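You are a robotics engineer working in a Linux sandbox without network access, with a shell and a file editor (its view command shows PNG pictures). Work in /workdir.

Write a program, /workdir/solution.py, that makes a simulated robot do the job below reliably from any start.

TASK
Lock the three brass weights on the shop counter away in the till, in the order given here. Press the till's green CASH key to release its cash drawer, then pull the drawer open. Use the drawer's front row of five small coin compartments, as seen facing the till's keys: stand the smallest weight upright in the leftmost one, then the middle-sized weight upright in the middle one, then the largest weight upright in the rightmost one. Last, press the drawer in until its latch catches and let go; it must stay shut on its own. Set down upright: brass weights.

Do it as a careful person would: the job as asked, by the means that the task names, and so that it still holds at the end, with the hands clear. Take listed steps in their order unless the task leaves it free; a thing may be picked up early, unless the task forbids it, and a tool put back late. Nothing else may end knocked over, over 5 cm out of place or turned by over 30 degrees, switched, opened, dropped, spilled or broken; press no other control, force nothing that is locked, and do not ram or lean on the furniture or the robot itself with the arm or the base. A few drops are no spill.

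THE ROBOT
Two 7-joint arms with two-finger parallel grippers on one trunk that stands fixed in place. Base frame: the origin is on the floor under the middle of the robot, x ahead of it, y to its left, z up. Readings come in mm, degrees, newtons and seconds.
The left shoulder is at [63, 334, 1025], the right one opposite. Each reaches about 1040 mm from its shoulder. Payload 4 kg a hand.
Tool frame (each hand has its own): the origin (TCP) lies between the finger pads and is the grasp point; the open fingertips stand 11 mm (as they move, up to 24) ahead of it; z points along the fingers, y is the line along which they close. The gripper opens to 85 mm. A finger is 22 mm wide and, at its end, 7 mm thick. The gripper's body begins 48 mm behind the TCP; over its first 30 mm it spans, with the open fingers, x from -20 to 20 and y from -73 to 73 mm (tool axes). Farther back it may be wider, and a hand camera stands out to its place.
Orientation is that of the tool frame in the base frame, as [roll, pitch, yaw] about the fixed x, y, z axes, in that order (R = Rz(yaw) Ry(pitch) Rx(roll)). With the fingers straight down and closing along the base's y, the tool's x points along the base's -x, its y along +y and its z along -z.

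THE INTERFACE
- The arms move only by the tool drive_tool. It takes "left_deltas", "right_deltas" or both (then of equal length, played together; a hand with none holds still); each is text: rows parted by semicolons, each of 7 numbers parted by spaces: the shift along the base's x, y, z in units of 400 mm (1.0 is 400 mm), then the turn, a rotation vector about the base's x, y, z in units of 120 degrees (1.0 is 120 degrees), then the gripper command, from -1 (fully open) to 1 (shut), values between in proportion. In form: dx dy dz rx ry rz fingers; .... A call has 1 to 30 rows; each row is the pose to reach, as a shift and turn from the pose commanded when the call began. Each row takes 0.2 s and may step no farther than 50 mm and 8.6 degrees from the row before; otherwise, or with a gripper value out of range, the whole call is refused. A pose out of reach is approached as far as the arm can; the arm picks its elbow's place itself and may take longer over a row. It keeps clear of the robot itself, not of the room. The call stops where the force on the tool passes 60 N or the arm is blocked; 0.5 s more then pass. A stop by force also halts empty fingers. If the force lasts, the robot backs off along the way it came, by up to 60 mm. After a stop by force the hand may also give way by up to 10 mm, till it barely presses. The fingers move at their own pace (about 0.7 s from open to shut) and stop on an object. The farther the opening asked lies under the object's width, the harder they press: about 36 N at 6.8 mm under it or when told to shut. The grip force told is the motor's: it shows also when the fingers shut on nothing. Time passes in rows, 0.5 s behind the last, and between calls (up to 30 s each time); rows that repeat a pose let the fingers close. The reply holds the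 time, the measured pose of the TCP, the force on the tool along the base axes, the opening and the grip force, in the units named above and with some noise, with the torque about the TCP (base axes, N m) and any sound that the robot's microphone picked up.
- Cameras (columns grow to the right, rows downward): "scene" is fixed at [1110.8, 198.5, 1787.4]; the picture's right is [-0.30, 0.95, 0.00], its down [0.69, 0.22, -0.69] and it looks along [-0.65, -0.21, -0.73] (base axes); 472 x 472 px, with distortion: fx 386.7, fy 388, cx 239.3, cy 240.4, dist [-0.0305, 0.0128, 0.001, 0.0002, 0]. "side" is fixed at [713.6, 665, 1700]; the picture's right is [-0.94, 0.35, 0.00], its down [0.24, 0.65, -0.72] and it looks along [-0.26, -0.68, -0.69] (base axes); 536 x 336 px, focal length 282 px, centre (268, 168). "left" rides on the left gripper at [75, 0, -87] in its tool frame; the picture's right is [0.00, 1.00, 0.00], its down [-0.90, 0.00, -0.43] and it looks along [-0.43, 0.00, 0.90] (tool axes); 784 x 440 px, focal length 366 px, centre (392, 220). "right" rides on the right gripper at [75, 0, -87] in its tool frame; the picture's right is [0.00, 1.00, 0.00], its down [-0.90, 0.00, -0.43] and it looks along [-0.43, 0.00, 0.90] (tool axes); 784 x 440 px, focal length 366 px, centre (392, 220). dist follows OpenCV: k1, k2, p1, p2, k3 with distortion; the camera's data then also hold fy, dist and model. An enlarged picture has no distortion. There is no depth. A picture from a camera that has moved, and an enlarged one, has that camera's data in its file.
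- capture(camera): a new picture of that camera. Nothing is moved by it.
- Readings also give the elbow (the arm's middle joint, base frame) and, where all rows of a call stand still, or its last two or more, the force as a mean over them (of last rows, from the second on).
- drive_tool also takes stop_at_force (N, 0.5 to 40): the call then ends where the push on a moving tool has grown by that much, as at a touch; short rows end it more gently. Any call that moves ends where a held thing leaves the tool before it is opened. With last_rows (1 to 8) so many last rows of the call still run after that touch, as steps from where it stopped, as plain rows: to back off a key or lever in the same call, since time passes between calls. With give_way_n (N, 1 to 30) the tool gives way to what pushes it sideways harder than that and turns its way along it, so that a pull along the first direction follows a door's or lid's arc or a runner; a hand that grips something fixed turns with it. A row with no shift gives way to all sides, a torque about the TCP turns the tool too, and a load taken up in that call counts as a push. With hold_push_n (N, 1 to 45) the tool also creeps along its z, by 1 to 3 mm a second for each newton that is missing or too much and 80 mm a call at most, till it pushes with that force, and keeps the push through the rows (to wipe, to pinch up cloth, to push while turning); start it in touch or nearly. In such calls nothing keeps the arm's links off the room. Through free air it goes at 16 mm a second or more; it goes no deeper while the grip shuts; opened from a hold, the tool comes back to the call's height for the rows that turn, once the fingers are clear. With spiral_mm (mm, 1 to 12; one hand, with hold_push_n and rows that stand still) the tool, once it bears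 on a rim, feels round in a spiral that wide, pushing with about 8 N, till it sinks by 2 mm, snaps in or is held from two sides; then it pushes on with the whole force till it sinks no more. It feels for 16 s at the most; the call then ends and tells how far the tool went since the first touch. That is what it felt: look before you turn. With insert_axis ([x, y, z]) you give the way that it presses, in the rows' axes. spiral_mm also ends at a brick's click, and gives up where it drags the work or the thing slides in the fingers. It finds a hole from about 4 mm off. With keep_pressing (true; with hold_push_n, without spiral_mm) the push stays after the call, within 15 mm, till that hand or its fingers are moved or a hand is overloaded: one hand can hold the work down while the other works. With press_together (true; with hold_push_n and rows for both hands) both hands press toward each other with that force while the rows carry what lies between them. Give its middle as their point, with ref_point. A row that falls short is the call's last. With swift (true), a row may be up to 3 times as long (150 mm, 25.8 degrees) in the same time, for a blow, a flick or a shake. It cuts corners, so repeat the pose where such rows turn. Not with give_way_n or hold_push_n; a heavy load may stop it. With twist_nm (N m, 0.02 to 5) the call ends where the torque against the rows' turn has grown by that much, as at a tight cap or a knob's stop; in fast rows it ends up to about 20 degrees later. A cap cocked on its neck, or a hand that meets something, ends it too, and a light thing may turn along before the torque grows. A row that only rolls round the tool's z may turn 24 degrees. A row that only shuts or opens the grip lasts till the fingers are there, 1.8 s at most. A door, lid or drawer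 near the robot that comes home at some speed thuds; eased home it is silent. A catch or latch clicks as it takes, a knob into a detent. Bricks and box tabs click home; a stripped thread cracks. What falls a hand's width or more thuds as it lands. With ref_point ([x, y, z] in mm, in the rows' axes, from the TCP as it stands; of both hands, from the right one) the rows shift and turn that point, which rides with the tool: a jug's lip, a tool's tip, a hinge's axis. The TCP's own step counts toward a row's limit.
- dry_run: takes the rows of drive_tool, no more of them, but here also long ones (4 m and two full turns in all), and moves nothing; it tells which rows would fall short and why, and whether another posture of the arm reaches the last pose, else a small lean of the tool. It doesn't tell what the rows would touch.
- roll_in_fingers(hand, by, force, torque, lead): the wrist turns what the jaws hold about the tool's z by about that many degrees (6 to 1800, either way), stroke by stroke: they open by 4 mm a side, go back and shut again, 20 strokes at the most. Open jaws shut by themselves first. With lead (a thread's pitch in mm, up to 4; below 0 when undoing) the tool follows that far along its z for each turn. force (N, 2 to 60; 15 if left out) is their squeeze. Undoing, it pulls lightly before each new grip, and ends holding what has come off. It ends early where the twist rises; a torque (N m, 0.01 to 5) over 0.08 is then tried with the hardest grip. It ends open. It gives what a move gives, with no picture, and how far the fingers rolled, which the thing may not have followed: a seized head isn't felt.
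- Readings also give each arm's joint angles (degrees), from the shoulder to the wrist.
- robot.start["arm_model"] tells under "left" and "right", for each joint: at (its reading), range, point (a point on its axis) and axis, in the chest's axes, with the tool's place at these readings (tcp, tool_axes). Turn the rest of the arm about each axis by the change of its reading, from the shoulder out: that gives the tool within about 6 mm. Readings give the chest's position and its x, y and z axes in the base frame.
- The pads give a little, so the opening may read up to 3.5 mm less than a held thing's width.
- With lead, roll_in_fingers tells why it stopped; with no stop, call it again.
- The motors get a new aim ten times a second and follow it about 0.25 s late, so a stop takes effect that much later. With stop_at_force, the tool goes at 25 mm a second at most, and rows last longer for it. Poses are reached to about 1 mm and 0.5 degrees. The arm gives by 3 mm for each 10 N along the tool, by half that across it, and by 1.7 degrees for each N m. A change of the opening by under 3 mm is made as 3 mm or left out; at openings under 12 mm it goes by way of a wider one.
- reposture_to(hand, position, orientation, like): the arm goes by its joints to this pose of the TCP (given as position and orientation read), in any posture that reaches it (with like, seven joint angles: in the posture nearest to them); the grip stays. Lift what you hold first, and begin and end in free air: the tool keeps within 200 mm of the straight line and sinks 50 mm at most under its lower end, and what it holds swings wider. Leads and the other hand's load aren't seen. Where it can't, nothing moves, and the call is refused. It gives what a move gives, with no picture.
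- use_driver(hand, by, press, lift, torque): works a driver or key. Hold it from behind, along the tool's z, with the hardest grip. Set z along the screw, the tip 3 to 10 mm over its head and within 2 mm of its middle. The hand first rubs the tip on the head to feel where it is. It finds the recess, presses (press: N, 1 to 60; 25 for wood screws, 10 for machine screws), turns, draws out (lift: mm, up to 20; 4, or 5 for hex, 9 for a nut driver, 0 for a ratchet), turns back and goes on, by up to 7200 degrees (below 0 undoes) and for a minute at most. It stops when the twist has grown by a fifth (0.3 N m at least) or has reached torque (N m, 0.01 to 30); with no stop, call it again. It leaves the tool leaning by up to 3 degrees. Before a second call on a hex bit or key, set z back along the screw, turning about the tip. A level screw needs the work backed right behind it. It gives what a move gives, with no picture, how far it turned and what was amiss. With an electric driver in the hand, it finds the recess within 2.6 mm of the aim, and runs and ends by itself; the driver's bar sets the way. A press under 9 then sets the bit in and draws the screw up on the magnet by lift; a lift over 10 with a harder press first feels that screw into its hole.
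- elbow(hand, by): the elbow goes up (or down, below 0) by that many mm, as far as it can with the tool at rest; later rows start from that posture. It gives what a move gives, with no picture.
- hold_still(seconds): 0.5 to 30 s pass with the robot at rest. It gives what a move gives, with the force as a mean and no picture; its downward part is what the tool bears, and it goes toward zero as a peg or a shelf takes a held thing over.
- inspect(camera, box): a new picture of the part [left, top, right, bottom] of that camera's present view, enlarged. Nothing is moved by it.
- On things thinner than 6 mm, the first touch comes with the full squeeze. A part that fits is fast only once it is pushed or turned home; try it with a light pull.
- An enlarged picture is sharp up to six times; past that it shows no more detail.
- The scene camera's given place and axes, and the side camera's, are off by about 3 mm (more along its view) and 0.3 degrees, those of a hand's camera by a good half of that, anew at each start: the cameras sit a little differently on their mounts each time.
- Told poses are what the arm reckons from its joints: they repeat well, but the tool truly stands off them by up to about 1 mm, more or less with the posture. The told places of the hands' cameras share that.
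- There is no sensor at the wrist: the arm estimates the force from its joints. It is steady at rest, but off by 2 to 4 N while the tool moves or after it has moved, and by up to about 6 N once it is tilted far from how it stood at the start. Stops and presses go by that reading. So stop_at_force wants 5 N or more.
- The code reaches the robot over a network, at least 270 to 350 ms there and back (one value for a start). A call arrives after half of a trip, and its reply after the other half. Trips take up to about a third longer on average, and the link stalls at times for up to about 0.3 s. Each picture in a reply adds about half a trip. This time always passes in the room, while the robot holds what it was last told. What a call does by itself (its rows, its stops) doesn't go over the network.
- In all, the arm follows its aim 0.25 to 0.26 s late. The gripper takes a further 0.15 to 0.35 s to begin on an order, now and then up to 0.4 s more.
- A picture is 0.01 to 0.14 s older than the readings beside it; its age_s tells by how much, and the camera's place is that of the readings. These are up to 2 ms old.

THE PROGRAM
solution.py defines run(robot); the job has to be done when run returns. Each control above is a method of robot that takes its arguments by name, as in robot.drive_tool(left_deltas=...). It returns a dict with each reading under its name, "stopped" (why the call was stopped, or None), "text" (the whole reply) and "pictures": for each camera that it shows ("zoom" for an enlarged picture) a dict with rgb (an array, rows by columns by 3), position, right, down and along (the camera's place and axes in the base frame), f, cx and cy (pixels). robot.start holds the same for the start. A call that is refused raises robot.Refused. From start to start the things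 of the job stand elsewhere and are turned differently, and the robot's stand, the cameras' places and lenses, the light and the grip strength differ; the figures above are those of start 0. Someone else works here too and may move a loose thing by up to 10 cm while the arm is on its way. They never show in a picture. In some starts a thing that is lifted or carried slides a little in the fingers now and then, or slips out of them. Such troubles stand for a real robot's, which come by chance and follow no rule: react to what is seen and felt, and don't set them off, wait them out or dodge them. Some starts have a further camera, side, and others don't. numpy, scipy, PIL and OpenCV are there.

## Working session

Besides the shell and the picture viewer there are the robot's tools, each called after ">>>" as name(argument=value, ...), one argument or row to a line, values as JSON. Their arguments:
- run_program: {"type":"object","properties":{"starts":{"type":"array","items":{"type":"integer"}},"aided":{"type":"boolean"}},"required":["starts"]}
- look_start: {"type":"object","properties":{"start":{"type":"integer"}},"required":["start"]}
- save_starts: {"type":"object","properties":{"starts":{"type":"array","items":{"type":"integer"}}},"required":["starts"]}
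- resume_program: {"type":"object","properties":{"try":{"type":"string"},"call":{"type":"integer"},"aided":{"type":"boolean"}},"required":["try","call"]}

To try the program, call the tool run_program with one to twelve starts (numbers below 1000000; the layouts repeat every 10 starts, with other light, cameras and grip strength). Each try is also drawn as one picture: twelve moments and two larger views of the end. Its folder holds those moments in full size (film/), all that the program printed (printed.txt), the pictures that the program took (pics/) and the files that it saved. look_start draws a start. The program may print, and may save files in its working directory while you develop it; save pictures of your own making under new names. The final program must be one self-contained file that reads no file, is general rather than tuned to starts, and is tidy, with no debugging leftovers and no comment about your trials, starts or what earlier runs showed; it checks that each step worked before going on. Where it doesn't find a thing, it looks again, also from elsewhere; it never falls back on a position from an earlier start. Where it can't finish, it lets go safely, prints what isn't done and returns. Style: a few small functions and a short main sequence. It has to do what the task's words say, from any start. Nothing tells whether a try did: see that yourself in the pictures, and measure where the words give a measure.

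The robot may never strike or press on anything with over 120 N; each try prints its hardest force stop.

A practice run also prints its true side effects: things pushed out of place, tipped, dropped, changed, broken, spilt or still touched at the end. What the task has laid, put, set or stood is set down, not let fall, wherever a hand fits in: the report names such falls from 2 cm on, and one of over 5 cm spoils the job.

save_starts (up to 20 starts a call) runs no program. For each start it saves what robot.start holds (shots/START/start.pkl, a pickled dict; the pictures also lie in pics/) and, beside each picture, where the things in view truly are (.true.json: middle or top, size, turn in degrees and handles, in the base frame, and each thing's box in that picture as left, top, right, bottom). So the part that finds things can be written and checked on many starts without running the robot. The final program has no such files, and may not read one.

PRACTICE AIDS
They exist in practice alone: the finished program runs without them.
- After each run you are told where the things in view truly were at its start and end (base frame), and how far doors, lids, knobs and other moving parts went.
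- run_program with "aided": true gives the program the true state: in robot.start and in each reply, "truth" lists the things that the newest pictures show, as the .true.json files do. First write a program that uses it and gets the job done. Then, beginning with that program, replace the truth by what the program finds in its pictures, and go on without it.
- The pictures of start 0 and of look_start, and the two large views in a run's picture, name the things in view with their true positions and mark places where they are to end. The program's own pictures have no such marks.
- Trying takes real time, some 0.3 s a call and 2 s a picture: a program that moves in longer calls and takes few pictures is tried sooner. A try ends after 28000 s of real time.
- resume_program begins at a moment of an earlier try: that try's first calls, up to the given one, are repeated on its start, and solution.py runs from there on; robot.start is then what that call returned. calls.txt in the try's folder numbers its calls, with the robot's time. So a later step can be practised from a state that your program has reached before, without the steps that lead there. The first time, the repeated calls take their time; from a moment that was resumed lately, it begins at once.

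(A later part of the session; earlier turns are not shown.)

View /workdir/my/scene.png

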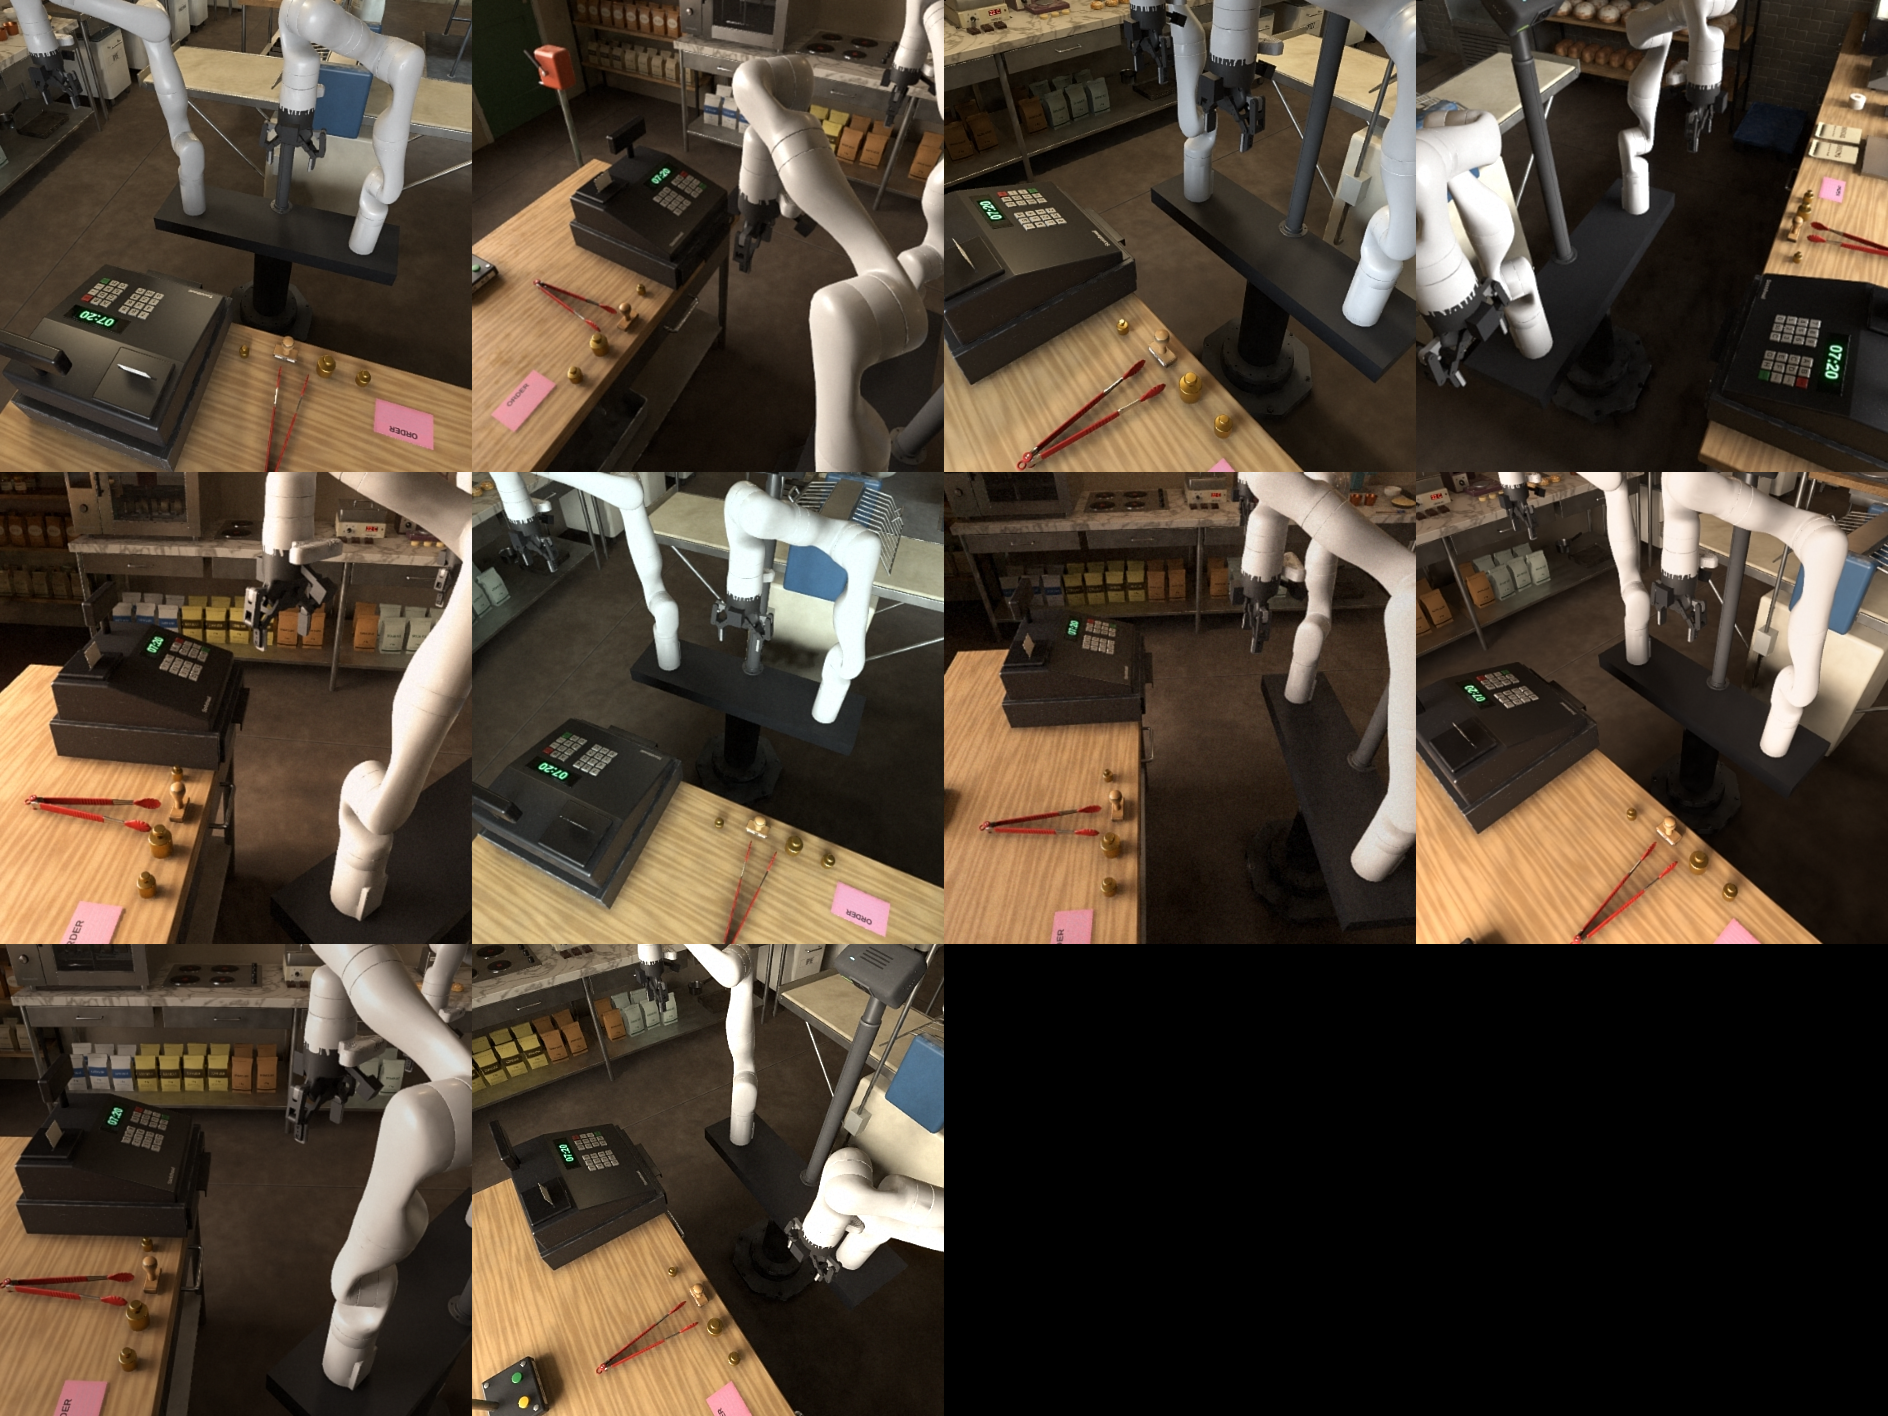

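View /workdir/my/left.png

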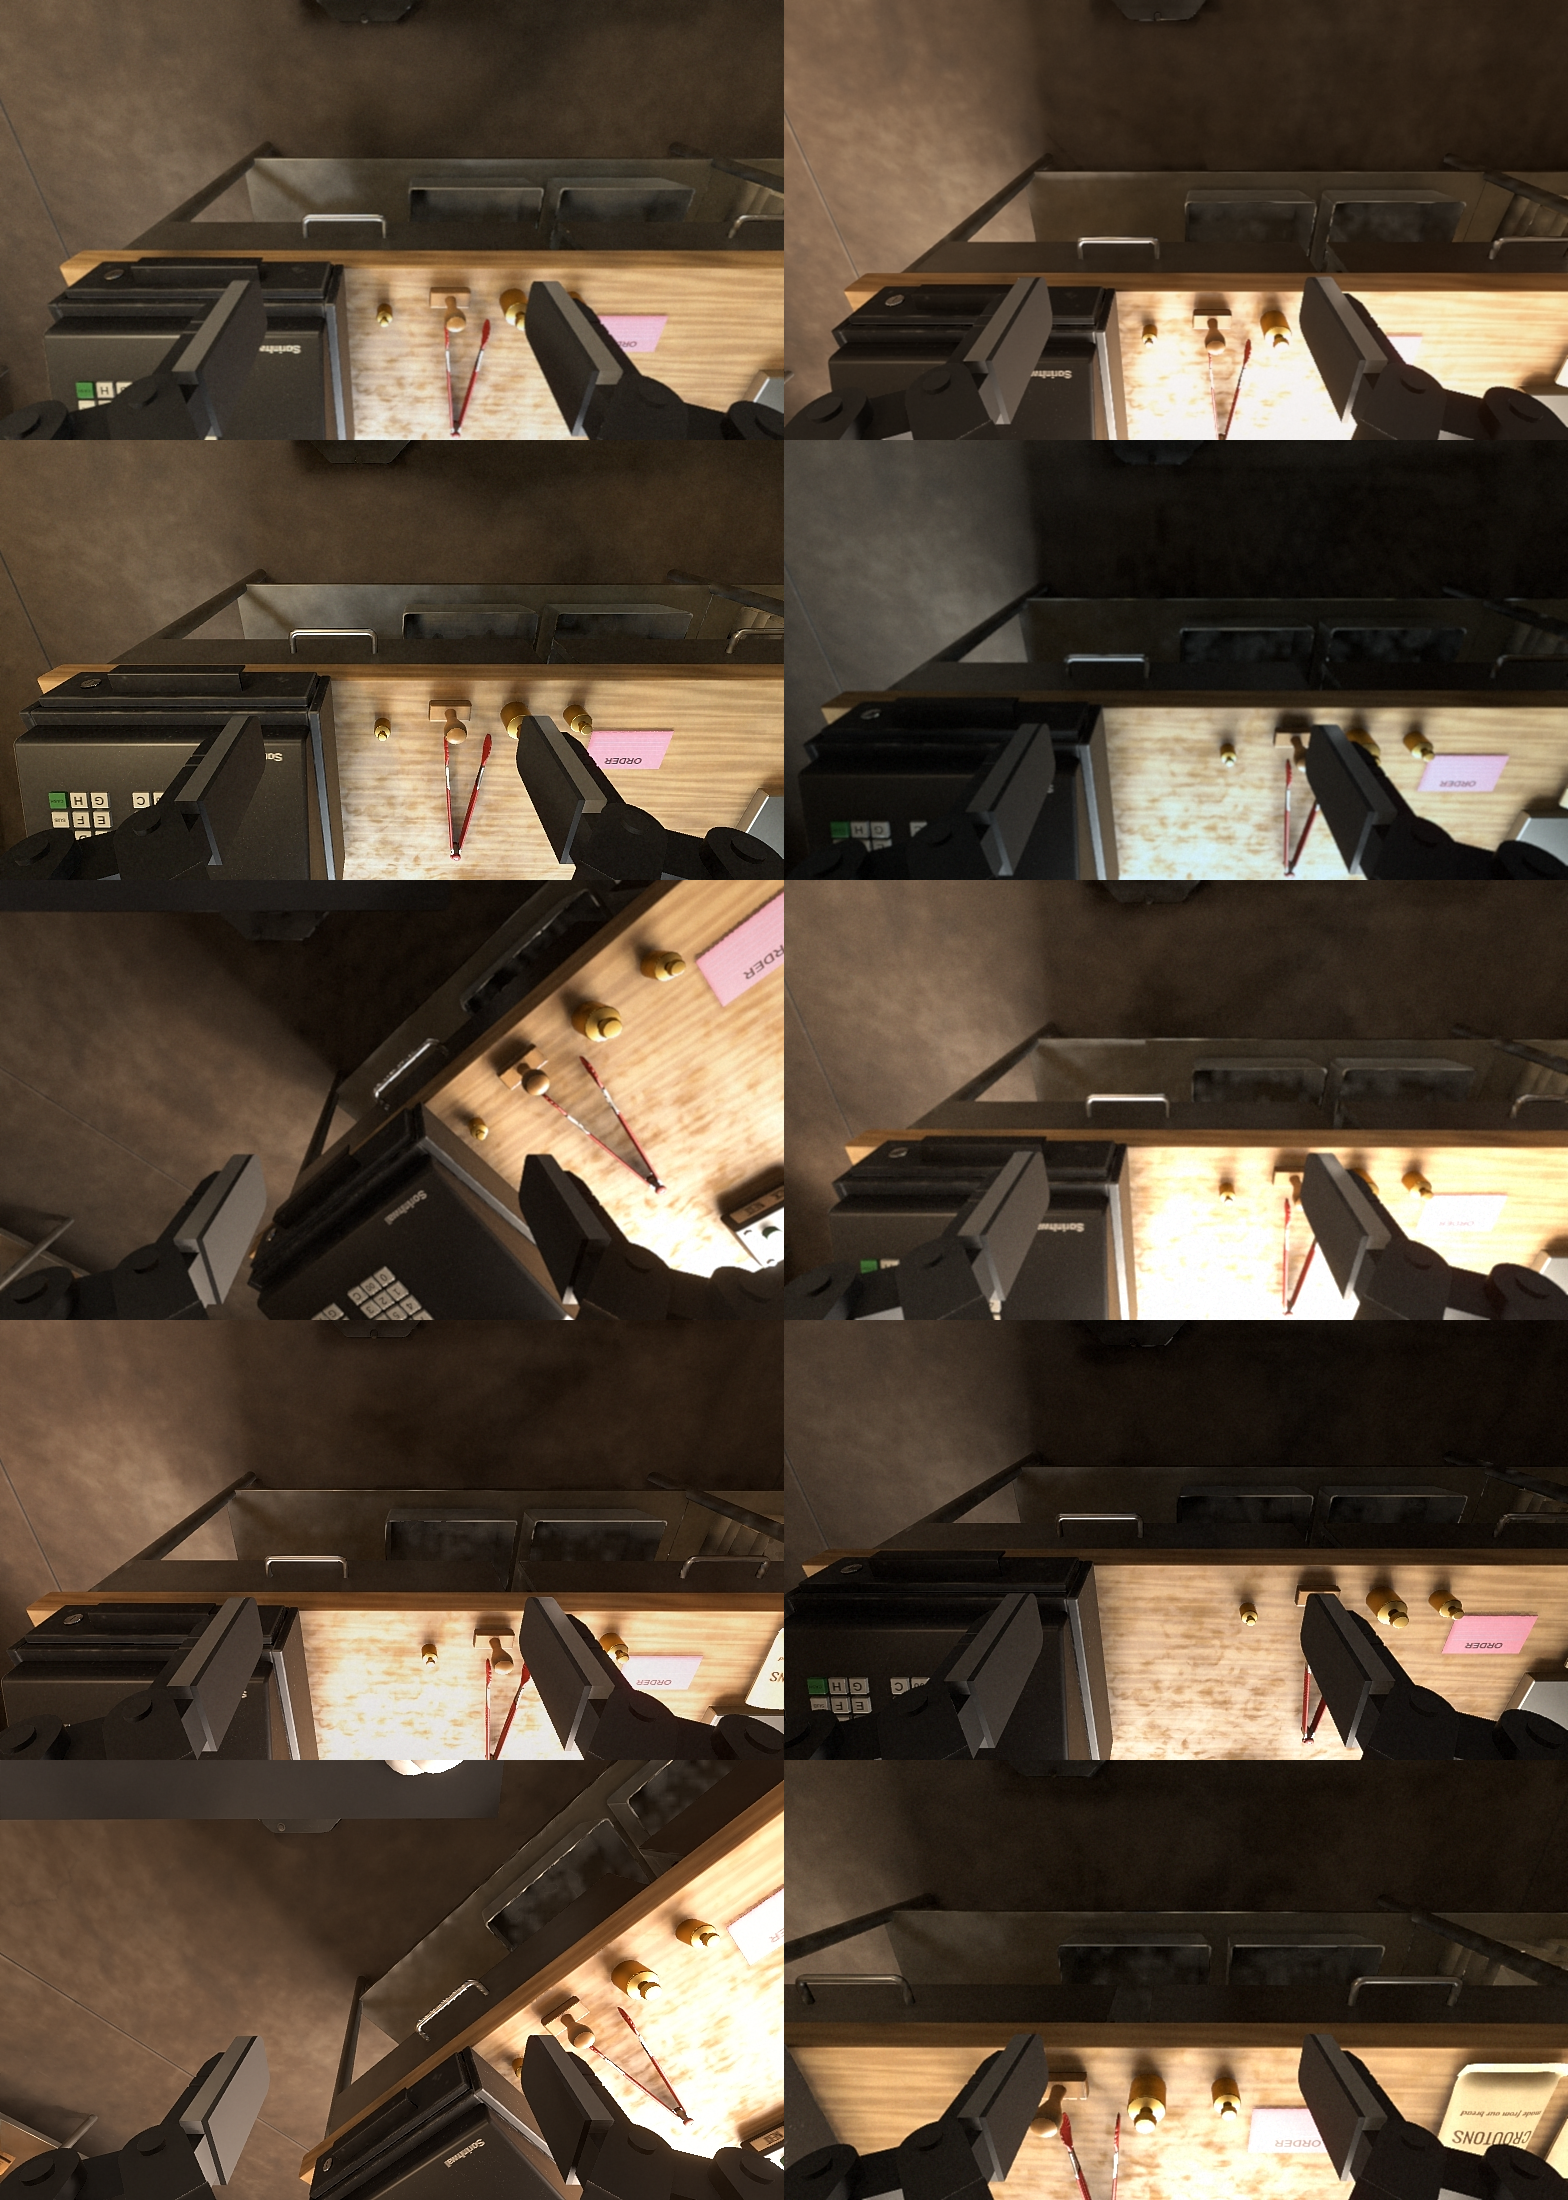

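```bash
cd /workdir; cat > devlib.py <<'E'
import numpy as np, pickle
from scipy.spatial.transform import Rotation as Rot
def unit(v): v=np.asarray(v,float); return v/np.linalg.norm(v)
def toolR(heading, tilt=0.):
    """fingers down, camera behind, leaning `tilt` deg forward toward heading (deg)"""
    return (Rot.from_euler('z',heading,degrees=True)*Rot.from_euler('y',-tilt,degrees=True)).as_matrix()@np.diag([-1.,1,-1])
class Arm:
    def __init__(s,robot,hand):
        s.r=robot;s.h=hand;s.last=robot.start;s.g=-1.
    @property
    def p(s): return np.array(s.last[s.h+'_position'],float)
    @property
    def R(s): return Rot.from_euler('xyz',s.last[s.h+'_orientation'],degrees=True).as_matrix()
    def rows(s,p,R,g,step=40,turn=7,hold=0):
        d=np.asarray(p,float)-s.p; w=Rot.from_matrix(R@s.R.T).as_rotvec(degrees=True)
        n=int(max(1,np.ceil(np.linalg.norm(d)/step),np.ceil(np.linalg.norm(w)/turn)))
        return [list(d*k/n/400)+list(w*k/n/120)+[g] for k in list(range(1,n+1))+[n]*hold],n
    def go(s,p=None,R=None,g=None,step=40,turn=7,hold=0,**kw):
        p=s.p if p is None else p; R=s.R if R is None else R
        if g is not None: s.g=g
        while True:
            rows,n=s.rows(p,R,s.g,step,turn,hold)
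            s.last=s.r.drive_tool(**{s.h+'_deltas':';'.join(' '.join('%.5f'%x for x in r) for r in rows[:30])},**kw)
            if s.last['stopped'] or len(rows)<=30: break
        print('go',s.h,np.round(p,1),'->',s.p,s.last[s.h+'_orientation'],'F',s.last[s.h+'_contact_force'],'gap',s.last[s.h+'_finger_gap'],s.last[s.h+'_finger_force'],'q',s.last[s.h+'_joint angles'],'stop',s.last['stopped'],list(s.last.get('pictures',{})),'t',s.last['time'])
        return s.last
E
cat > solution.py <<'E'
import sys,os
print(os.getcwd(), os.listdir('.'))
E
cat devlib.py >> solution.py
cat >> solution.py <<'E'
def run(robot):
    L=Arm(robot,'left');R=Arm(robot,'right')
    r=R.go([600,-230,1200],toolR(0,0))
    print(r['text'])
    r=robot.capture(camera='right'); print(r['text'])
    R.go([640,-230,1130],toolR(0,-8));robot.capture(camera='right')
    R.go([450,-170,1050],toolR(0,20));robot.capture(camera='right')
    R.go([470,-170,960],toolR(0,45));robot.capture(camera='right')
    R.go([400,-400,1200],toolR(0,0))
    L.last=R.last
    L.go([600,220,1150],toolR(0,0));robot.capture(camera='left')
    L.go([620,270,1000],toolR(0,0));robot.capture(camera='left')
    L.go([590,270,960],toolR(0,35));robot.capture(camera='left')
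    r=robot.inspect(camera='left',box=[292,120,492,320]); print(r['text'],{k:v for k,v in r['pictures']['zoom'].items() if k!='rgb'},r['pictures']['zoom']['rgb'].shape)
    print(robot.dry_run(left_deltas='0 -2 0 0 0 0 -1'))
E
```

```text
(no output)
```

>>> run_program(
  starts=[0],
  aided=true,
)

```text
start 0: the program ran to its end; ended at 25 s after 17 calls; force stops 0; side effects: none; picture: runs/002_start0/film.png
truly, at the start (base frame, mm): till cash key middle [667.0, -289.0, 1034.0], slid to -0.0 (shut 0.0, open 2.0); till cash drawer middle [715.0, -170.0, 916.0], slid to 0.0 (shut 0.0, open 300.0); small brass weight middle [670.0, 69.0, 897.0], turned 90.0 degrees; left till coin slot top [632.0, -45.0, 903.0], turned -90.0 degrees; middle brass weight middle [650.0, 359.0, 902.0], turned 90.0 degrees; large brass weight middle [650.0, 269.0, 910.0], turned 90.0 degrees; right till coin slot top [632.0, -295.0, 903.0], turned -90.0 degrees
truly, at the end (base frame, mm): till cash key middle [667.0, -289.0, 1034.0], slid to -0.0 (shut 0.0, open 2.0); till cash drawer middle [715.0, -170.0, 916.0], slid to 0.0 (shut 0.0, open 300.0); small brass weight middle [670.0, 69.0, 897.0], turned 90.0 degrees; left till coin slot top [632.0, -45.0, 903.0], turned -90.0 degrees; middle brass weight middle [650.0, 359.0, 902.0], turned 90.0 degrees; large brass weight middle [650.0, 269.0, 910.0], turned 90.0 degrees; rubber stamp middle [640.0, 169.0, 919.0], turned 90.0 degrees; order card middle [720.0, 459.0, 881.0], turned -90.0 degrees; tongs middle [814.0, 184.0, 895.0], turned 180.0 degrees; shop counter fourth drawer middle [741.0, -3.0, 750.0], slid to 0.0 (shut 0.0, open 340.0); till void key middle [736.0, -289.0, 1056.0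], slid to -0.0 (shut 0.0, open 2.0); till five key middle [713.0, -169.0, 1048.0], slid to -0.0 (shut 0.0, open 2.0); till one key middle [690.0, -145.0, 1041.0], slid to -0.0 (shut 0.0, open 2.0)
truly, parts that move: till cash key slides from 0 (shut) to 2 (open) mm: -0 at the start, -0 to -0 on the way, -0 at the end; till cash drawer slides from 0 (shut) to 300 (open) mm: 0 at the start, 0 to 0 on the way, 0 at the end; till void key slides from 0 (shut) to 2 (open) mm: -0 at the start, -0 to -0 on the way, -0 at the end; till five key slides from 0 (shut) to 2 (open) mm: -0 at the start, -0 to -0 on the way, -0 at the end; till one key slides from 0 (shut) to 2 (open) mm: -0 at the start, -0 to -0 on the way, -0 at the end; shop counter fourth drawer slides from 0 (shut) to 340 (open) mm: 0 at the start, 0 to 0 on the way, 0 at the end
, 'cx': 392.0, 'cy': 220.0, 'age_s': 0.024} (440, 784, 3)
{'stopped': None, 'text': 'left hand would fall short: row 1 (row 1: joint 4 at its end (1 is at the shoulder); short by 241.0 mm and 0.0 degrees; no clear posture reaches the last pose from here)', 'left hand would fall short': 'row 1 (row 1: joint 4 at its end (1 is at the shoulder); short by 241.0 mm and 0.0 degrees; no clear posture reaches the last pose from here)', 'truth': [{'name': 'till cash key', 'centre': [667.0, -289.0, 1034.0], 'handles': [[667.0, -289.0, 1035.0]], 'moves': 'slides', 'axis': [0.3, 0.0, -0.95], 'now': -0.0, 'shut_open': [0.0, 2.0]}, {'name': 'till cash drawer', 'centre': [715.0, -170.0, 916.0], 'handles': [[546.0, -170.0, 936.0]], 'moves': 'slides', 'axis': [-1.0, 0.0, 0.0], 'now': 0.0, 'shut_open': [0.0, 300.0]}, {'name': 'small brass weight', 'centre': [670.0, 69.0, 897.0], 'size': [25.0, 24.0, 34.0], 'yaw': 90.0, 'tilt': 0, 'foot_top_z': [880.0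, 914.0]}, {'name': 'middle brass weight', 'centre': [650.0, 359.0, 902.0], 'size': [32.0, 30.0, 44.0], 'yaw': 90.0, 'tilt': 0, 'foot_top_z': [880.0, 924.0]}, {'name': 'large brass weight', 'centre': [650.0, 269.0, 910.0], 'size': [43.0, 41.0, 59.0], 'yaw': 90.0, 'tilt': 0, 'foot_top_z': [880.0, 939.0]}, {'name': 'rubber stamp', 'centre': [640.0, 169.0, 919.0], 'size': [62.0, 32.0, 78.0], 'yaw': 90.0, 'tilt': 0, 'foot_top_z': [880.0, 958.0], 'handles': [[640.0, 169.0, 941.0]]}, {'name': 'order card', 'centre': [720.0, 459.0, 881.0], 'size': [127.0, 76.0, 2.0], 'yaw': -90.0, 'tilt': 0, 'foot_top_z': [880.0, 882.0]}, {'name': 'tongs', 'centre': [814.0, 184.0, 895.0], 'size': [269.0, 45.0, 30.0], 'yaw': 180.0, 'tilt': 0, 'foot_top_z': [880.0, 910.0], 'handles': [[846.0, 199.0, 895.0]]}, {'name': 'shop counter fourth drawer', 'centre': [741.0, -3.0, 750.0], 'handles': [[560.0, -2.0, 770.0]], 'moves': 'slides', 'axis': [-1.0, 0.0, 0.0], 'now': 0.0, 'shut_open': [0.0, 340.0]}, {'name': 'till void key', 'centre': [736.0, -289.0, 1056.0], 'handles': [[735.0, -289.0, 1057.0]], 'moves': 'slides', 'axis': [0.3, 0.0, -0.95], 'now': -0.0, 'shut_open': [0.0, 2.0]}, {'name': 'till five key', 'centre': [713.0, -169.0, 1048.0], 'handles': [[712.0, -169.0, 1050.0]], 'moves': 'slides', 'axis': [0.3, 0.0, -0.95], 'now': -0.0, 'shut_open': [0.0, 2.0]}, {'name': 'till one key', 'centre': [690.0, -145.0, 1041.0], 'handles': [[689.0, -145.0, 1043.0]], 'moves': 'slides', 'axis': [0.3, 0.0, -0.95], 'now': -0.0, 'shut_open': [0.0, 2.0]}], 'pictures': {}}
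```

```bash
cd /workdir; ls runs/002_start0 runs/002_start0/pics; cut -c1-420 runs/002_start0/printed.txt | head -60; cat runs/002_start0/calls.txt | cut -c1-150
```

```text
runs/002_start0:
calls.txt
film
film.png
pics
printed.txt
solution.py

runs/002_start0/pics:
000_left.json
000_left.png
000_right.json
000_right.png
000_scene.json
000_scene.png
000_side.json
000_side.png
002_right.json
002_right.png
005_right.json
005_right.png
007_right.json
007_right.png
010_right.json
010_right.png
014_left.json
014_left.png
016_left.json
016_left.png
018_left.json
018_left.png
019_zoom.json
019_zoom.png
/workdir/runs/002_start0 ['.link', 'solution.py', 'printed.txt', 'pics']
go right [ 600 -230 1200] -> [ 567.7 -267.  1204.1] [179.9, 0.3, 179.9] F [0.6, 1.6, -0.9] gap 85.0 0.1 q [21.2, 34.2, 44.4, 33.7, -26.5, 117.4, -175.3] stop None [] t 4.0
time: 4.0
left_position: [367.2, 82.0, 1260.0]
left_orientation: [180.0, 0.0, 180.0]
left_contact_force: [-0.4, 1.1, -0.3]
left_torque: [-0.15, -0.03, 0.03]
left_finger_gap: 85.0
left_finger_force: 0.0
left_joint angles: [38.2, 15.6, -1.0, 48.0, 0.3, 116.3, 141.0]
left_elbow: [152.0, 264.1, 1429.8]
right_position: [567.7, -267.0, 1204.1]
right_orientation: [179.9, 0.3, 179.9]
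right_contact_force: [0.6, 1.6, -0.9]
right_torque: [-0.17, 0.21, 0.07]
right_finger_gap: 85.0
right_finger_force: 0.1
right_joint angles: [21.2, 34.2, 44.4, 33.7, -26.5, 117.4, -175.3]
right_elbow: [286.9, -249.9, 1370.1]
right hand out of reach, approached as far as the arm can: row 12 (row 12: joint 6, 7 at its end (1 is at the shoulder); short by 10.0 mm and 0.0 degrees)
right joints allow a turn about the tool's z of: [0.0, -360.0]
chest position: [-0.0, 0.0, 1024.6]
chest axes: [[1.0, 0.0, 0.0], [0.0, 1.0, 0.0], [0.0, 0.0, 1.0]]
taken
go right [ 640 -230 1130] -> [ 574.9 -262.7 1194.5] [-179.9, -0.2, 179.9] F [-0.9, -0.9, -0.8] gap 85.0 0.0 q [21.1, 35.6, 44.1, 33.2, -26.9, 117.1, -175.8] stop None [] t 6.2
go right [ 450 -170 1050] -> [ 450.5 -169.6 1050.2] [-179.8, 20.0, -179.5] F [-0.9, 0.9, -0.9] gap 85.0 0.1 q [101.1, 25.3, 100.6, 106.9, -27.6, 59.3, -173.0] stop None [] t 9.2
go right [ 470 -170  960] -> [ 469.3 -170.3  960.2] [179.6, 44.7, 179.5] F [-0.4, -0.6, -0.3] gap 85.0 0.1 q [97.2, 18.3, 71.8, 137.4, -62.8, -5.5, -148.5] stop None [] t 11.8
go right [ 400 -400 1200] -> [ 400.5 -399.9 1199.9] [179.9, 0.1, -179.8] F [-0.1, 0.1, -2.4] gap 85.0 0.1 q [52.8, 13.8, 86.9, 74.3, -14.4, 104.5, -149.4] stop None [] t 16.8
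go left [ 600  220 1150] -> [ 600.2  220.4 1150.4] [-179.9, -0.2, -180.0] F [-3.3, -0.2, 2.2] gap 85.0 0.0 q [11.7, 37.1, 1.5, 34.4, -1.1, 108.6, 169.1] stop None [] t 19.2
go left [ 620  270 1000] -> [618.9 269.4 999.6] [179.9, 0.1, -180.0] F [-1.3, -1.2, 1.3] gap 85.0 0.1 q [6.0, 36.8, -0.4, 62.8, 0.3, 80.3, 173.7] stop None [] t 21.3
go left [590 270 960] -> [590.8 270.3 960.9] [-179.8, 35.0, -179.5] F [-3.3, 1.2, 2.2] gap 85.0 0.1 q [5.4, 17.6, -5.1, 114.8, 29.1, 14.8, 143.9] stop None [] t 23.8
2.20 times; it has an f, cx and cy of its own {'position': array([478.8, 270.4, 989.6]), 'right': array([-0.0052,  1.    , -0.0016]), 'down': array([0.4926, 0.0039, 0.8702]), 'along': array([ 0.8702,  0.0037, -0.4926]), 'f': 804.5, 'cx': 392.0, 'cy': 220.0, 'age_s': 0.024} (440, 784, 3)
{'stopped': None, 'text': 'left hand would fall short: row 1 (row 1: joint 4 at its end (1 is at the shoulder); short by 241.0 mm and 0.0 degrees; no clear posture reaches the last pose from here)', 'left hand would fall short': 'row 1 (row 1: joint 4 at its end (1 is at the shoulder); short by 241.0 mm and 0.0 degrees; no clear posture reaches the last pose from here)', 'truth': [{'name': 'till cash key', 'centre': 
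1 4.0 s drive_tool
2 4.3 s capture
3 6.2 s drive_tool
4 6.5 s capture
5 9.2 s drive_tool
6 9.5 s capture
7 11.8 s drive_tool
8 12.1 s capture
9 16.8 s drive_tool
10 19.2 s drive_tool
11 19.5 s capture
12 21.3 s drive_tool
13 21.7 s capture
14 23.8 s drive_tool
15 24.2 s capture
16 24.6 s inspect
17 25.1 s dry_run
```

```bash
cd /workdir; cat > mont.py <<'E'
import sys,glob
from PIL import Image, ImageDraw
def mont(files,out,n=2,scale=1.0,gamma=1.0):
    ims=[Image.open(f).convert('RGB') for f in files]
    if gamma!=1: ims=[i.point(lambda v:int(255*(v/255)**gamma)) for i in ims]
    ims=[i.resize((int(i.width*scale),int(i.height*scale)),Image.LANCZOS) for i in ims]
    w=max(i.width for i in ims);h=max(i.height for i in ims)
    M=Image.new('RGB',(w*n,h*((len(ims)-1+n)//n)))
    for k,i in enumerate(ims):
        ImageDraw.Draw(i).text((3,3),'/'.join(files[k].split('/')[-3::2]),fill=(0,255,255)); M.paste(i,((k%n)*w,(k//n)*h))
    M.save(out)
if __name__=='__main__':
    mont(sys.argv[5:],sys.argv[1],int(sys.argv[2]),float(sys.argv[3]),float(sys.argv[4]))
E
python3 mont.py my/a.png 2 1 1 runs/002_start0/pics/0{02,05,07,10}_right.png runs/002_start0/pics/01[468]_left.png runs/002_start0/pics/019_zoom.png
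```

```text
(no output)
```

View /workdir/my/a.png

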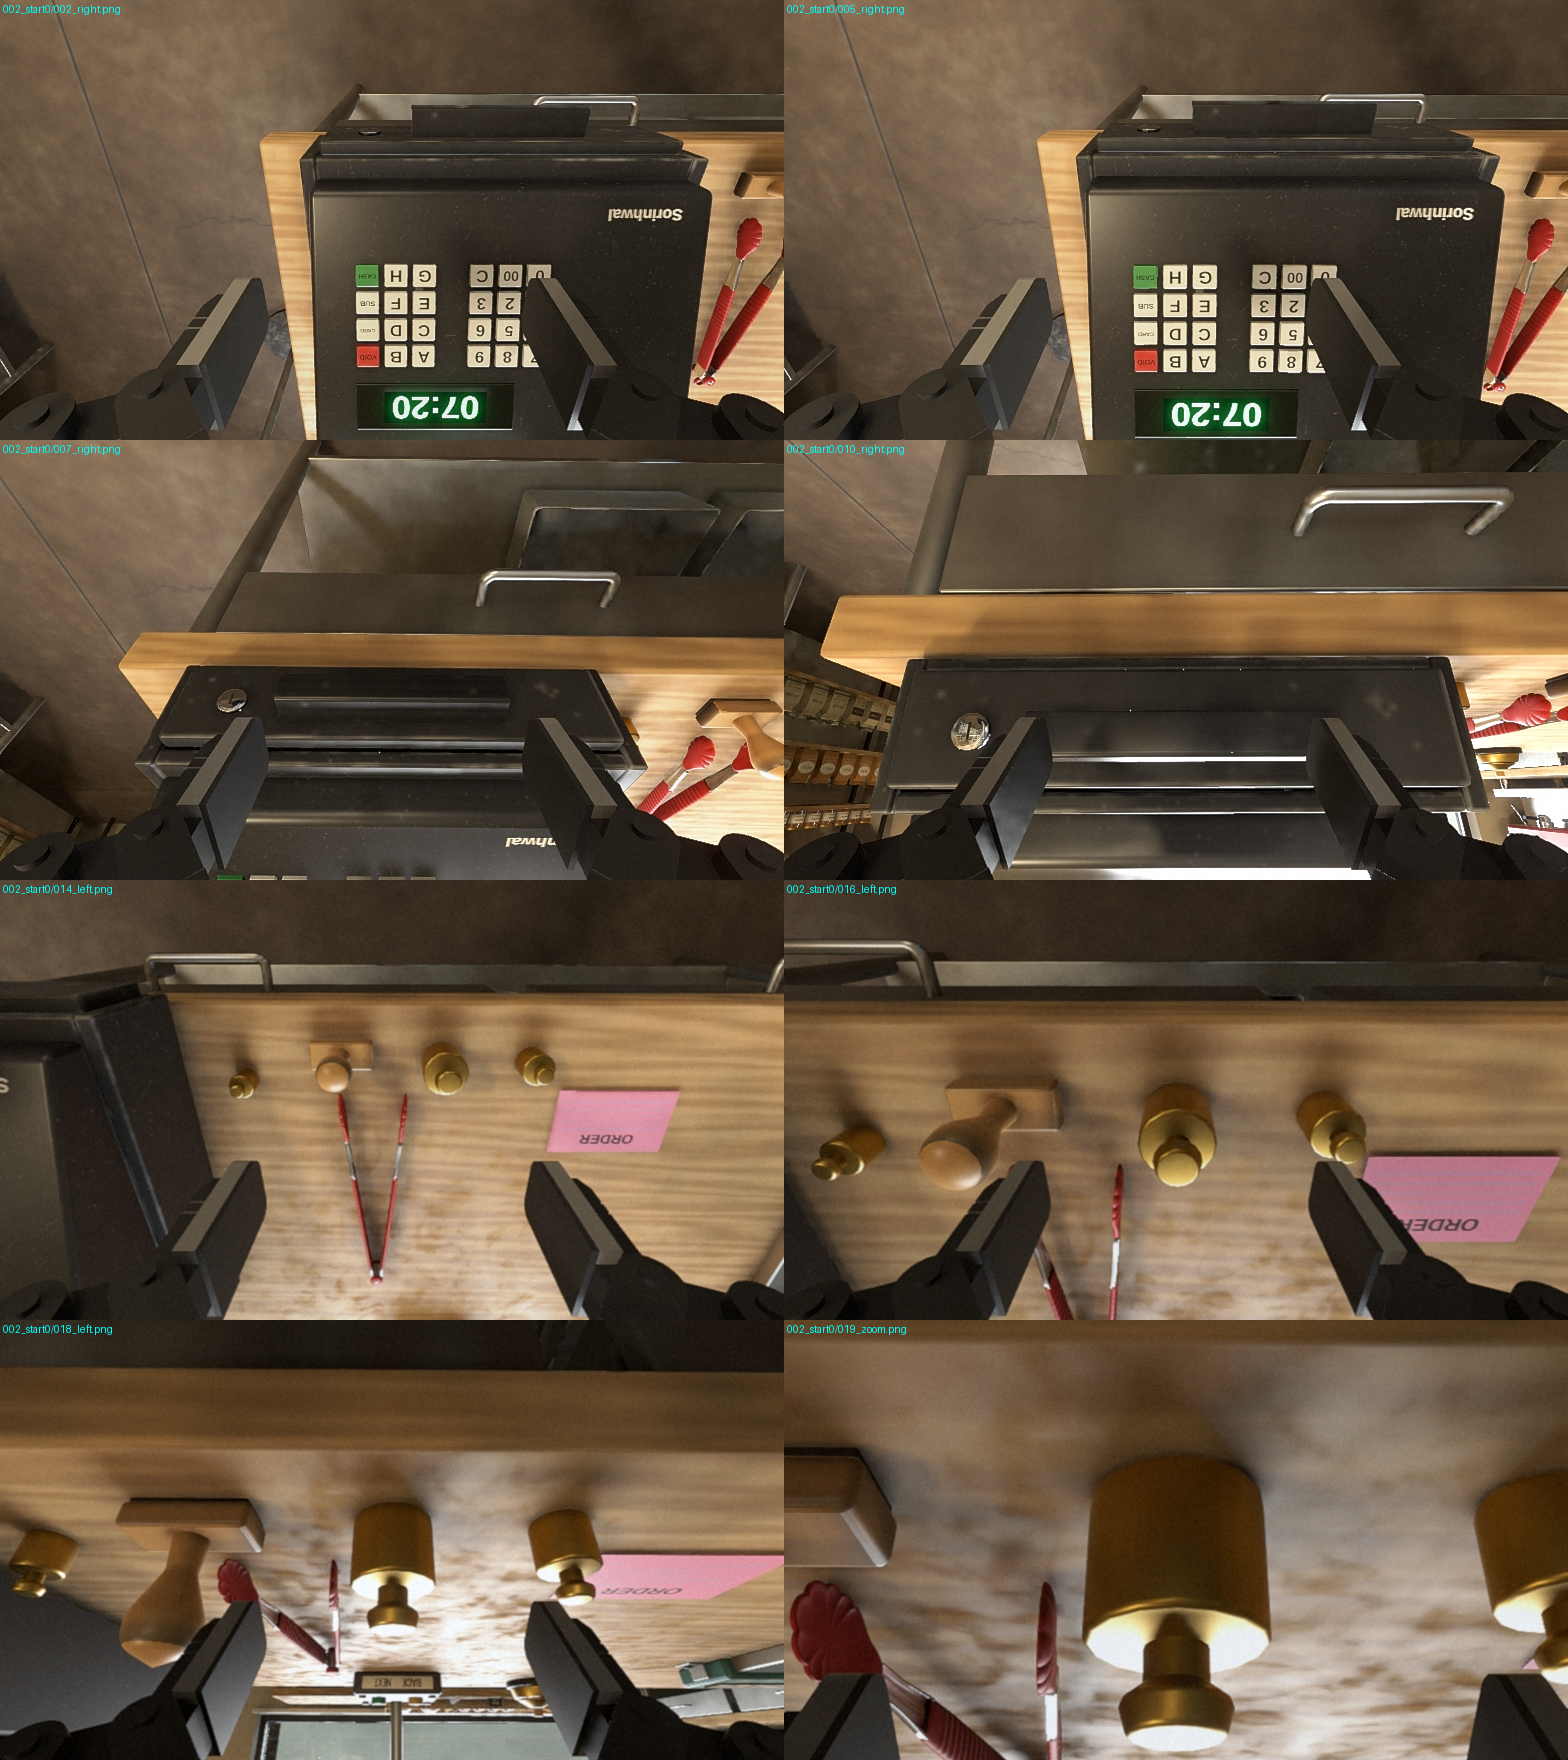

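```bash
cd /workdir; cat >> devlib.py <<'E'

class Chain:
    def __init__(s,start,hand):
        m=start['arm_model'][hand]; C=np.array(start['chest axes']).T; o=np.array(start['chest position'])
        s.at=np.array(m['at']); s.lo,s.hi=np.array(m['range']).T
        s.pt=np.array(m['point'])@C.T+o; s.ax=np.array(m['axis'])@C.T; s.ax/=np.linalg.norm(s.ax,axis=1)[:,None]
        s.tcp=C@m['tcp']+o; s.R0=C@np.array(m['tool_axes']).T
    def fk(s,q):
        Rs=Rot.from_rotvec(s.ax*np.radians(np.asarray(q)-s.at)[:,None]).as_matrix()
        R=np.eye(3);t=np.zeros(3);P=[];A=[]
        for k in range(7):
            P.append(R@s.pt[k]+t);A.append(R@s.ax[k])
            t=t+R@(s.pt[k]-Rs[k]@s.pt[k]);R=R@Rs[k]
        return R@s.tcp+t,R@s.R0,np.array(P),np.array(A)
    def ik(s,p,R,q,it=60):
        q=np.array(q,float);mid=(s.lo+s.hi)/2;half=(s.hi-s.lo)/2
        for i in range(it):
            t,Rt,P,A=s.fk(q)
            e=np.r_[(p-t)/300,Rot.from_matrix(R@Rt.T).as_rotvec()]
            J=np.r_[np.cross(A,t-P).T/300,A.T]
            Ji=J.T@np.linalg.inv(J@J.T+1e-3*np.eye(6))
            g=-((q-mid)/half)**5*0.3*(i<it-10)
            d=Ji@e+(np.eye(7)-Ji@J)@g
            q=np.clip(q+np.degrees(d*min(1,.4/ (np.abs(d).max()+1e-9))),s.lo,s.hi)
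        return q,np.linalg.norm(e)*300,np.min(np.r_[q-s.lo,s.hi-q])
def best_ik(ch,p,R,q0=None):
    out=[]
    az=np.degrees(np.arctan2(p[1]-ch.pt[1][1],p[0]-ch.pt[1][0]))
    for q7 in(-120,0,120):
        q,e,m=ch.ik(np.array(p,float),R,[-az,30,0,70,0,70,q7])
        if e<2: out.append((m,list(np.round(q,1))))
    return max(out) if out else None
E
python3 - <<'E'
from devlib import *
d=pickle.load(open('shots/0/start.pkl','rb'))
R=Chain(d,'right');L=Chain(d,'left')
for ch,q in[(R,[21.2, 34.2, 44.4, 33.7, -26.5, 117.4, -175.3]),(R,[97.2, 18.3, 71.8, 137.4, -62.8, -5.5, -148.5]),(L,[5.4, 17.6, -5.1, 114.8, 29.1, 14.8, 143.9])]:
    t,Rt,P,A=ch.fk(q);print(t,Rot.from_matrix(Rt).as_euler('xyz',degrees=True))
print(np.round(L.fk([0]*7)[2]),np.round(L.fk([0]*7)[3],2),L.fk([0]*7)[:2])
print(np.round(R.fk([0]*7)[2]),np.round(R.fk([0]*7)[3],2),R.fk([0]*7)[:2])
for sp in (0,90,180,270):
    print(sp,best_ik(R,[660,-289,1060],toolR(0,17.5)@Rot.from_euler('z',sp,degrees=True).as_matrix()))
    print(sp,best_ik(R,[546,-170,950],toolR(sp,0)))
E
```

```text
[ 567.37402302 -266.82993774 1204.278351  ] [179.91988254   0.32298397 179.94753817]
[ 469.01514866 -170.42549567  959.50357134] [179.65067841  44.64324918 179.48635991]
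[590.47344437 269.89654428 960.57077431] [-179.81874118   34.99007175 -179.67966405]
[[  60.  330.  896.]
 [  60.  335. 1025.]
 [  60.  342. 1235.]
 [  60.  335. 1445.]
 [  60.  329. 1654.]
 [  60.  329. 1760.]
 [  60.  329. 1927.]] [[ 0.  0. -1.]
 [-0.  1.  0.]
 [ 0.  0.  1.]
 [-0.  1.  0.]
 [ 0. -0.  1.]
 [ 0.  1.  0.]
 [ 0. -0.  1.]] (array([  60.12837821,  328.63423198, 2069.25226512]), array([[-1.00000024e+00, -5.03115681e-05,  1.19105065e-04],
       [ 5.04017894e-05, -1.00000014e+00, -8.19666047e-05],
       [ 1.19009209e-04, -8.22106128e-05,  1.00000013e+00]]))
[[  60. -330.  896.]
 [  60. -335. 1025.]
 [  60. -342. 1235.]
 [  60. -335. 1445.]
 [  60. -329. 1654.]
 [  60. -329. 1760.]
 [  60. -329. 1927.]] [[ 0.  0.  1.]
 [ 0.  1.  0.]
 [-0.  0. -1.]
 [-0.  1.  0.]
 [-0. -0. -1.]
 [-0.  1.  0.]
 [-0.  0. -1.]] (array([  60.15265904, -328.52693395, 2069.24582788]), array([[-9.99999991e-01, -6.83741933e-05,  1.80932517e-04],
       [ 6.84209803e-05, -1.00000018e+00, -7.29524064e-05],
       [ 1.80997477e-04, -7.29300364e-05,  1.00000017e+00]]))
0 (np.float64(32.22816240191759), [np.float64(-28.1), np.float64(46.5), np.float64(-76.6), np.float64(68.0), np.float64(55.7), np.float64(81.9), np.float64(142.8)])
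0 (np.float64(37.22996080297777), [np.float64(-14.4), np.float64(47.9), np.float64(-65.8), np.float64(79.6), np.float64(43.4), np.float64(79.8), np.float64(128.6)])
90 (np.float64(51.95354336358804), [np.float64(4.3), np.float64(27.9), np.float64(-0.4), np.float64(69.6), np.float64(1.7), np.float64(65.0), np.float64(85.0)])
90 (np.float64(49.840537989312466), [np.float64(21.7), np.float64(31.8), np.float64(6.0), np.float64(81.2), np.float64(-3.4), np.float64(67.2), np.float64(-105.3)])
180 (np.float64(51.96227434044248), [np.float64(4.0), np.float64(27.9), np.float64(-0.9), np.float64(69.6), np.float64(2.0), np.float64(65.0), np.float64(-5.2)])
180 (np.float64(49.80312361253269), [np.float64(13.6), np.float64(32.2), np.float64(-7.4), np.float64(80.8), np.float64(4.3), np.float64(67.2), np.float64(-21.5)])
270 (np.float64(51.99079745896208), [np.float64(5.8), np.float64(27.8), np.float64(2.3), np.float64(69.7), np.float64(0.1), np.float64(65.0), np.float64(-94.0)])
270 (np.float64(49.87357042118366), [np.float64(15.6), np.float64(32.0), np.float64(-4.0), np.float64(80.9), np.float64(2.3), np.float64(67.1), np.float64(70.1)])
```

```bash
cd /workdir; cat >> devlib.py <<'E'
def spin(a): return Rot.from_euler('z',a,degrees=True).as_matrix()
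def jump(a,p,R):
    ch=Chain(a.r.start,a.h); b=best_ik(ch,p,R); print('ik',b)
    a.last=a.r.reposture_to(hand=a.h,position=[float(x) for x in p],orientation=[float(x) for x in Rot.from_matrix(R).as_euler('xyz',degrees=True)],like=[float(x) for x in b[1]])
    print('jump',a.p,a.last[a.h+'_orientation'],a.last[a.h+'_joint angles'],a.last['stopped'],a.last['time'])
def extra(r): print('   |',[l for l in r['text'].split('\n') if not l.startswith(('left_','right_','chest','time'))])
E
cp devlib.py solution.py; cat >> solution.py <<'E'
def run(robot):
    L=Arm(robot,'left');R=Arm(robot,'right')
    # side view of the pull
    jump(L,[480,20,1100],toolR(-90,50)@spin(180))
    L.go([480,-20,960],toolR(-85,60)@spin(180));robot.capture(camera='left')
    robot.inspect(camera='left',box=[242,80,542,250])
    Rk=toolR(0,17.5)@spin(180); ax=Rk[:,2]; key=np.array([666.6,-289,1035.4])
    jump(R,key-ax*160+[0,60,0],Rk);robot.capture(camera='right')
    R.go(key-ax*40,Rk,g=1,hold=5);robot.capture(camera='right')
    for d in (30,):
        R.go(key-ax*d,Rk,hold=2)
    r=R.go(key-ax*10,Rk,step=3,stop_at_force=8);extra(r)
    r=robot.hold_still(seconds=0.5);extra(r);print(r['right_contact_force'],r['right_position'])
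    r=robot.capture(camera='left');print([t for t in r['truth'] if 'cash' in t['name']])
    r=R.go(key-ax*120,Rk,g=-1);extra(r)
    robot.capture(camera='left')
    R.go([480,-170,1120],toolR(0,10)@spin(180));robot.capture(camera='right')
E
```

```text
(no output)
```

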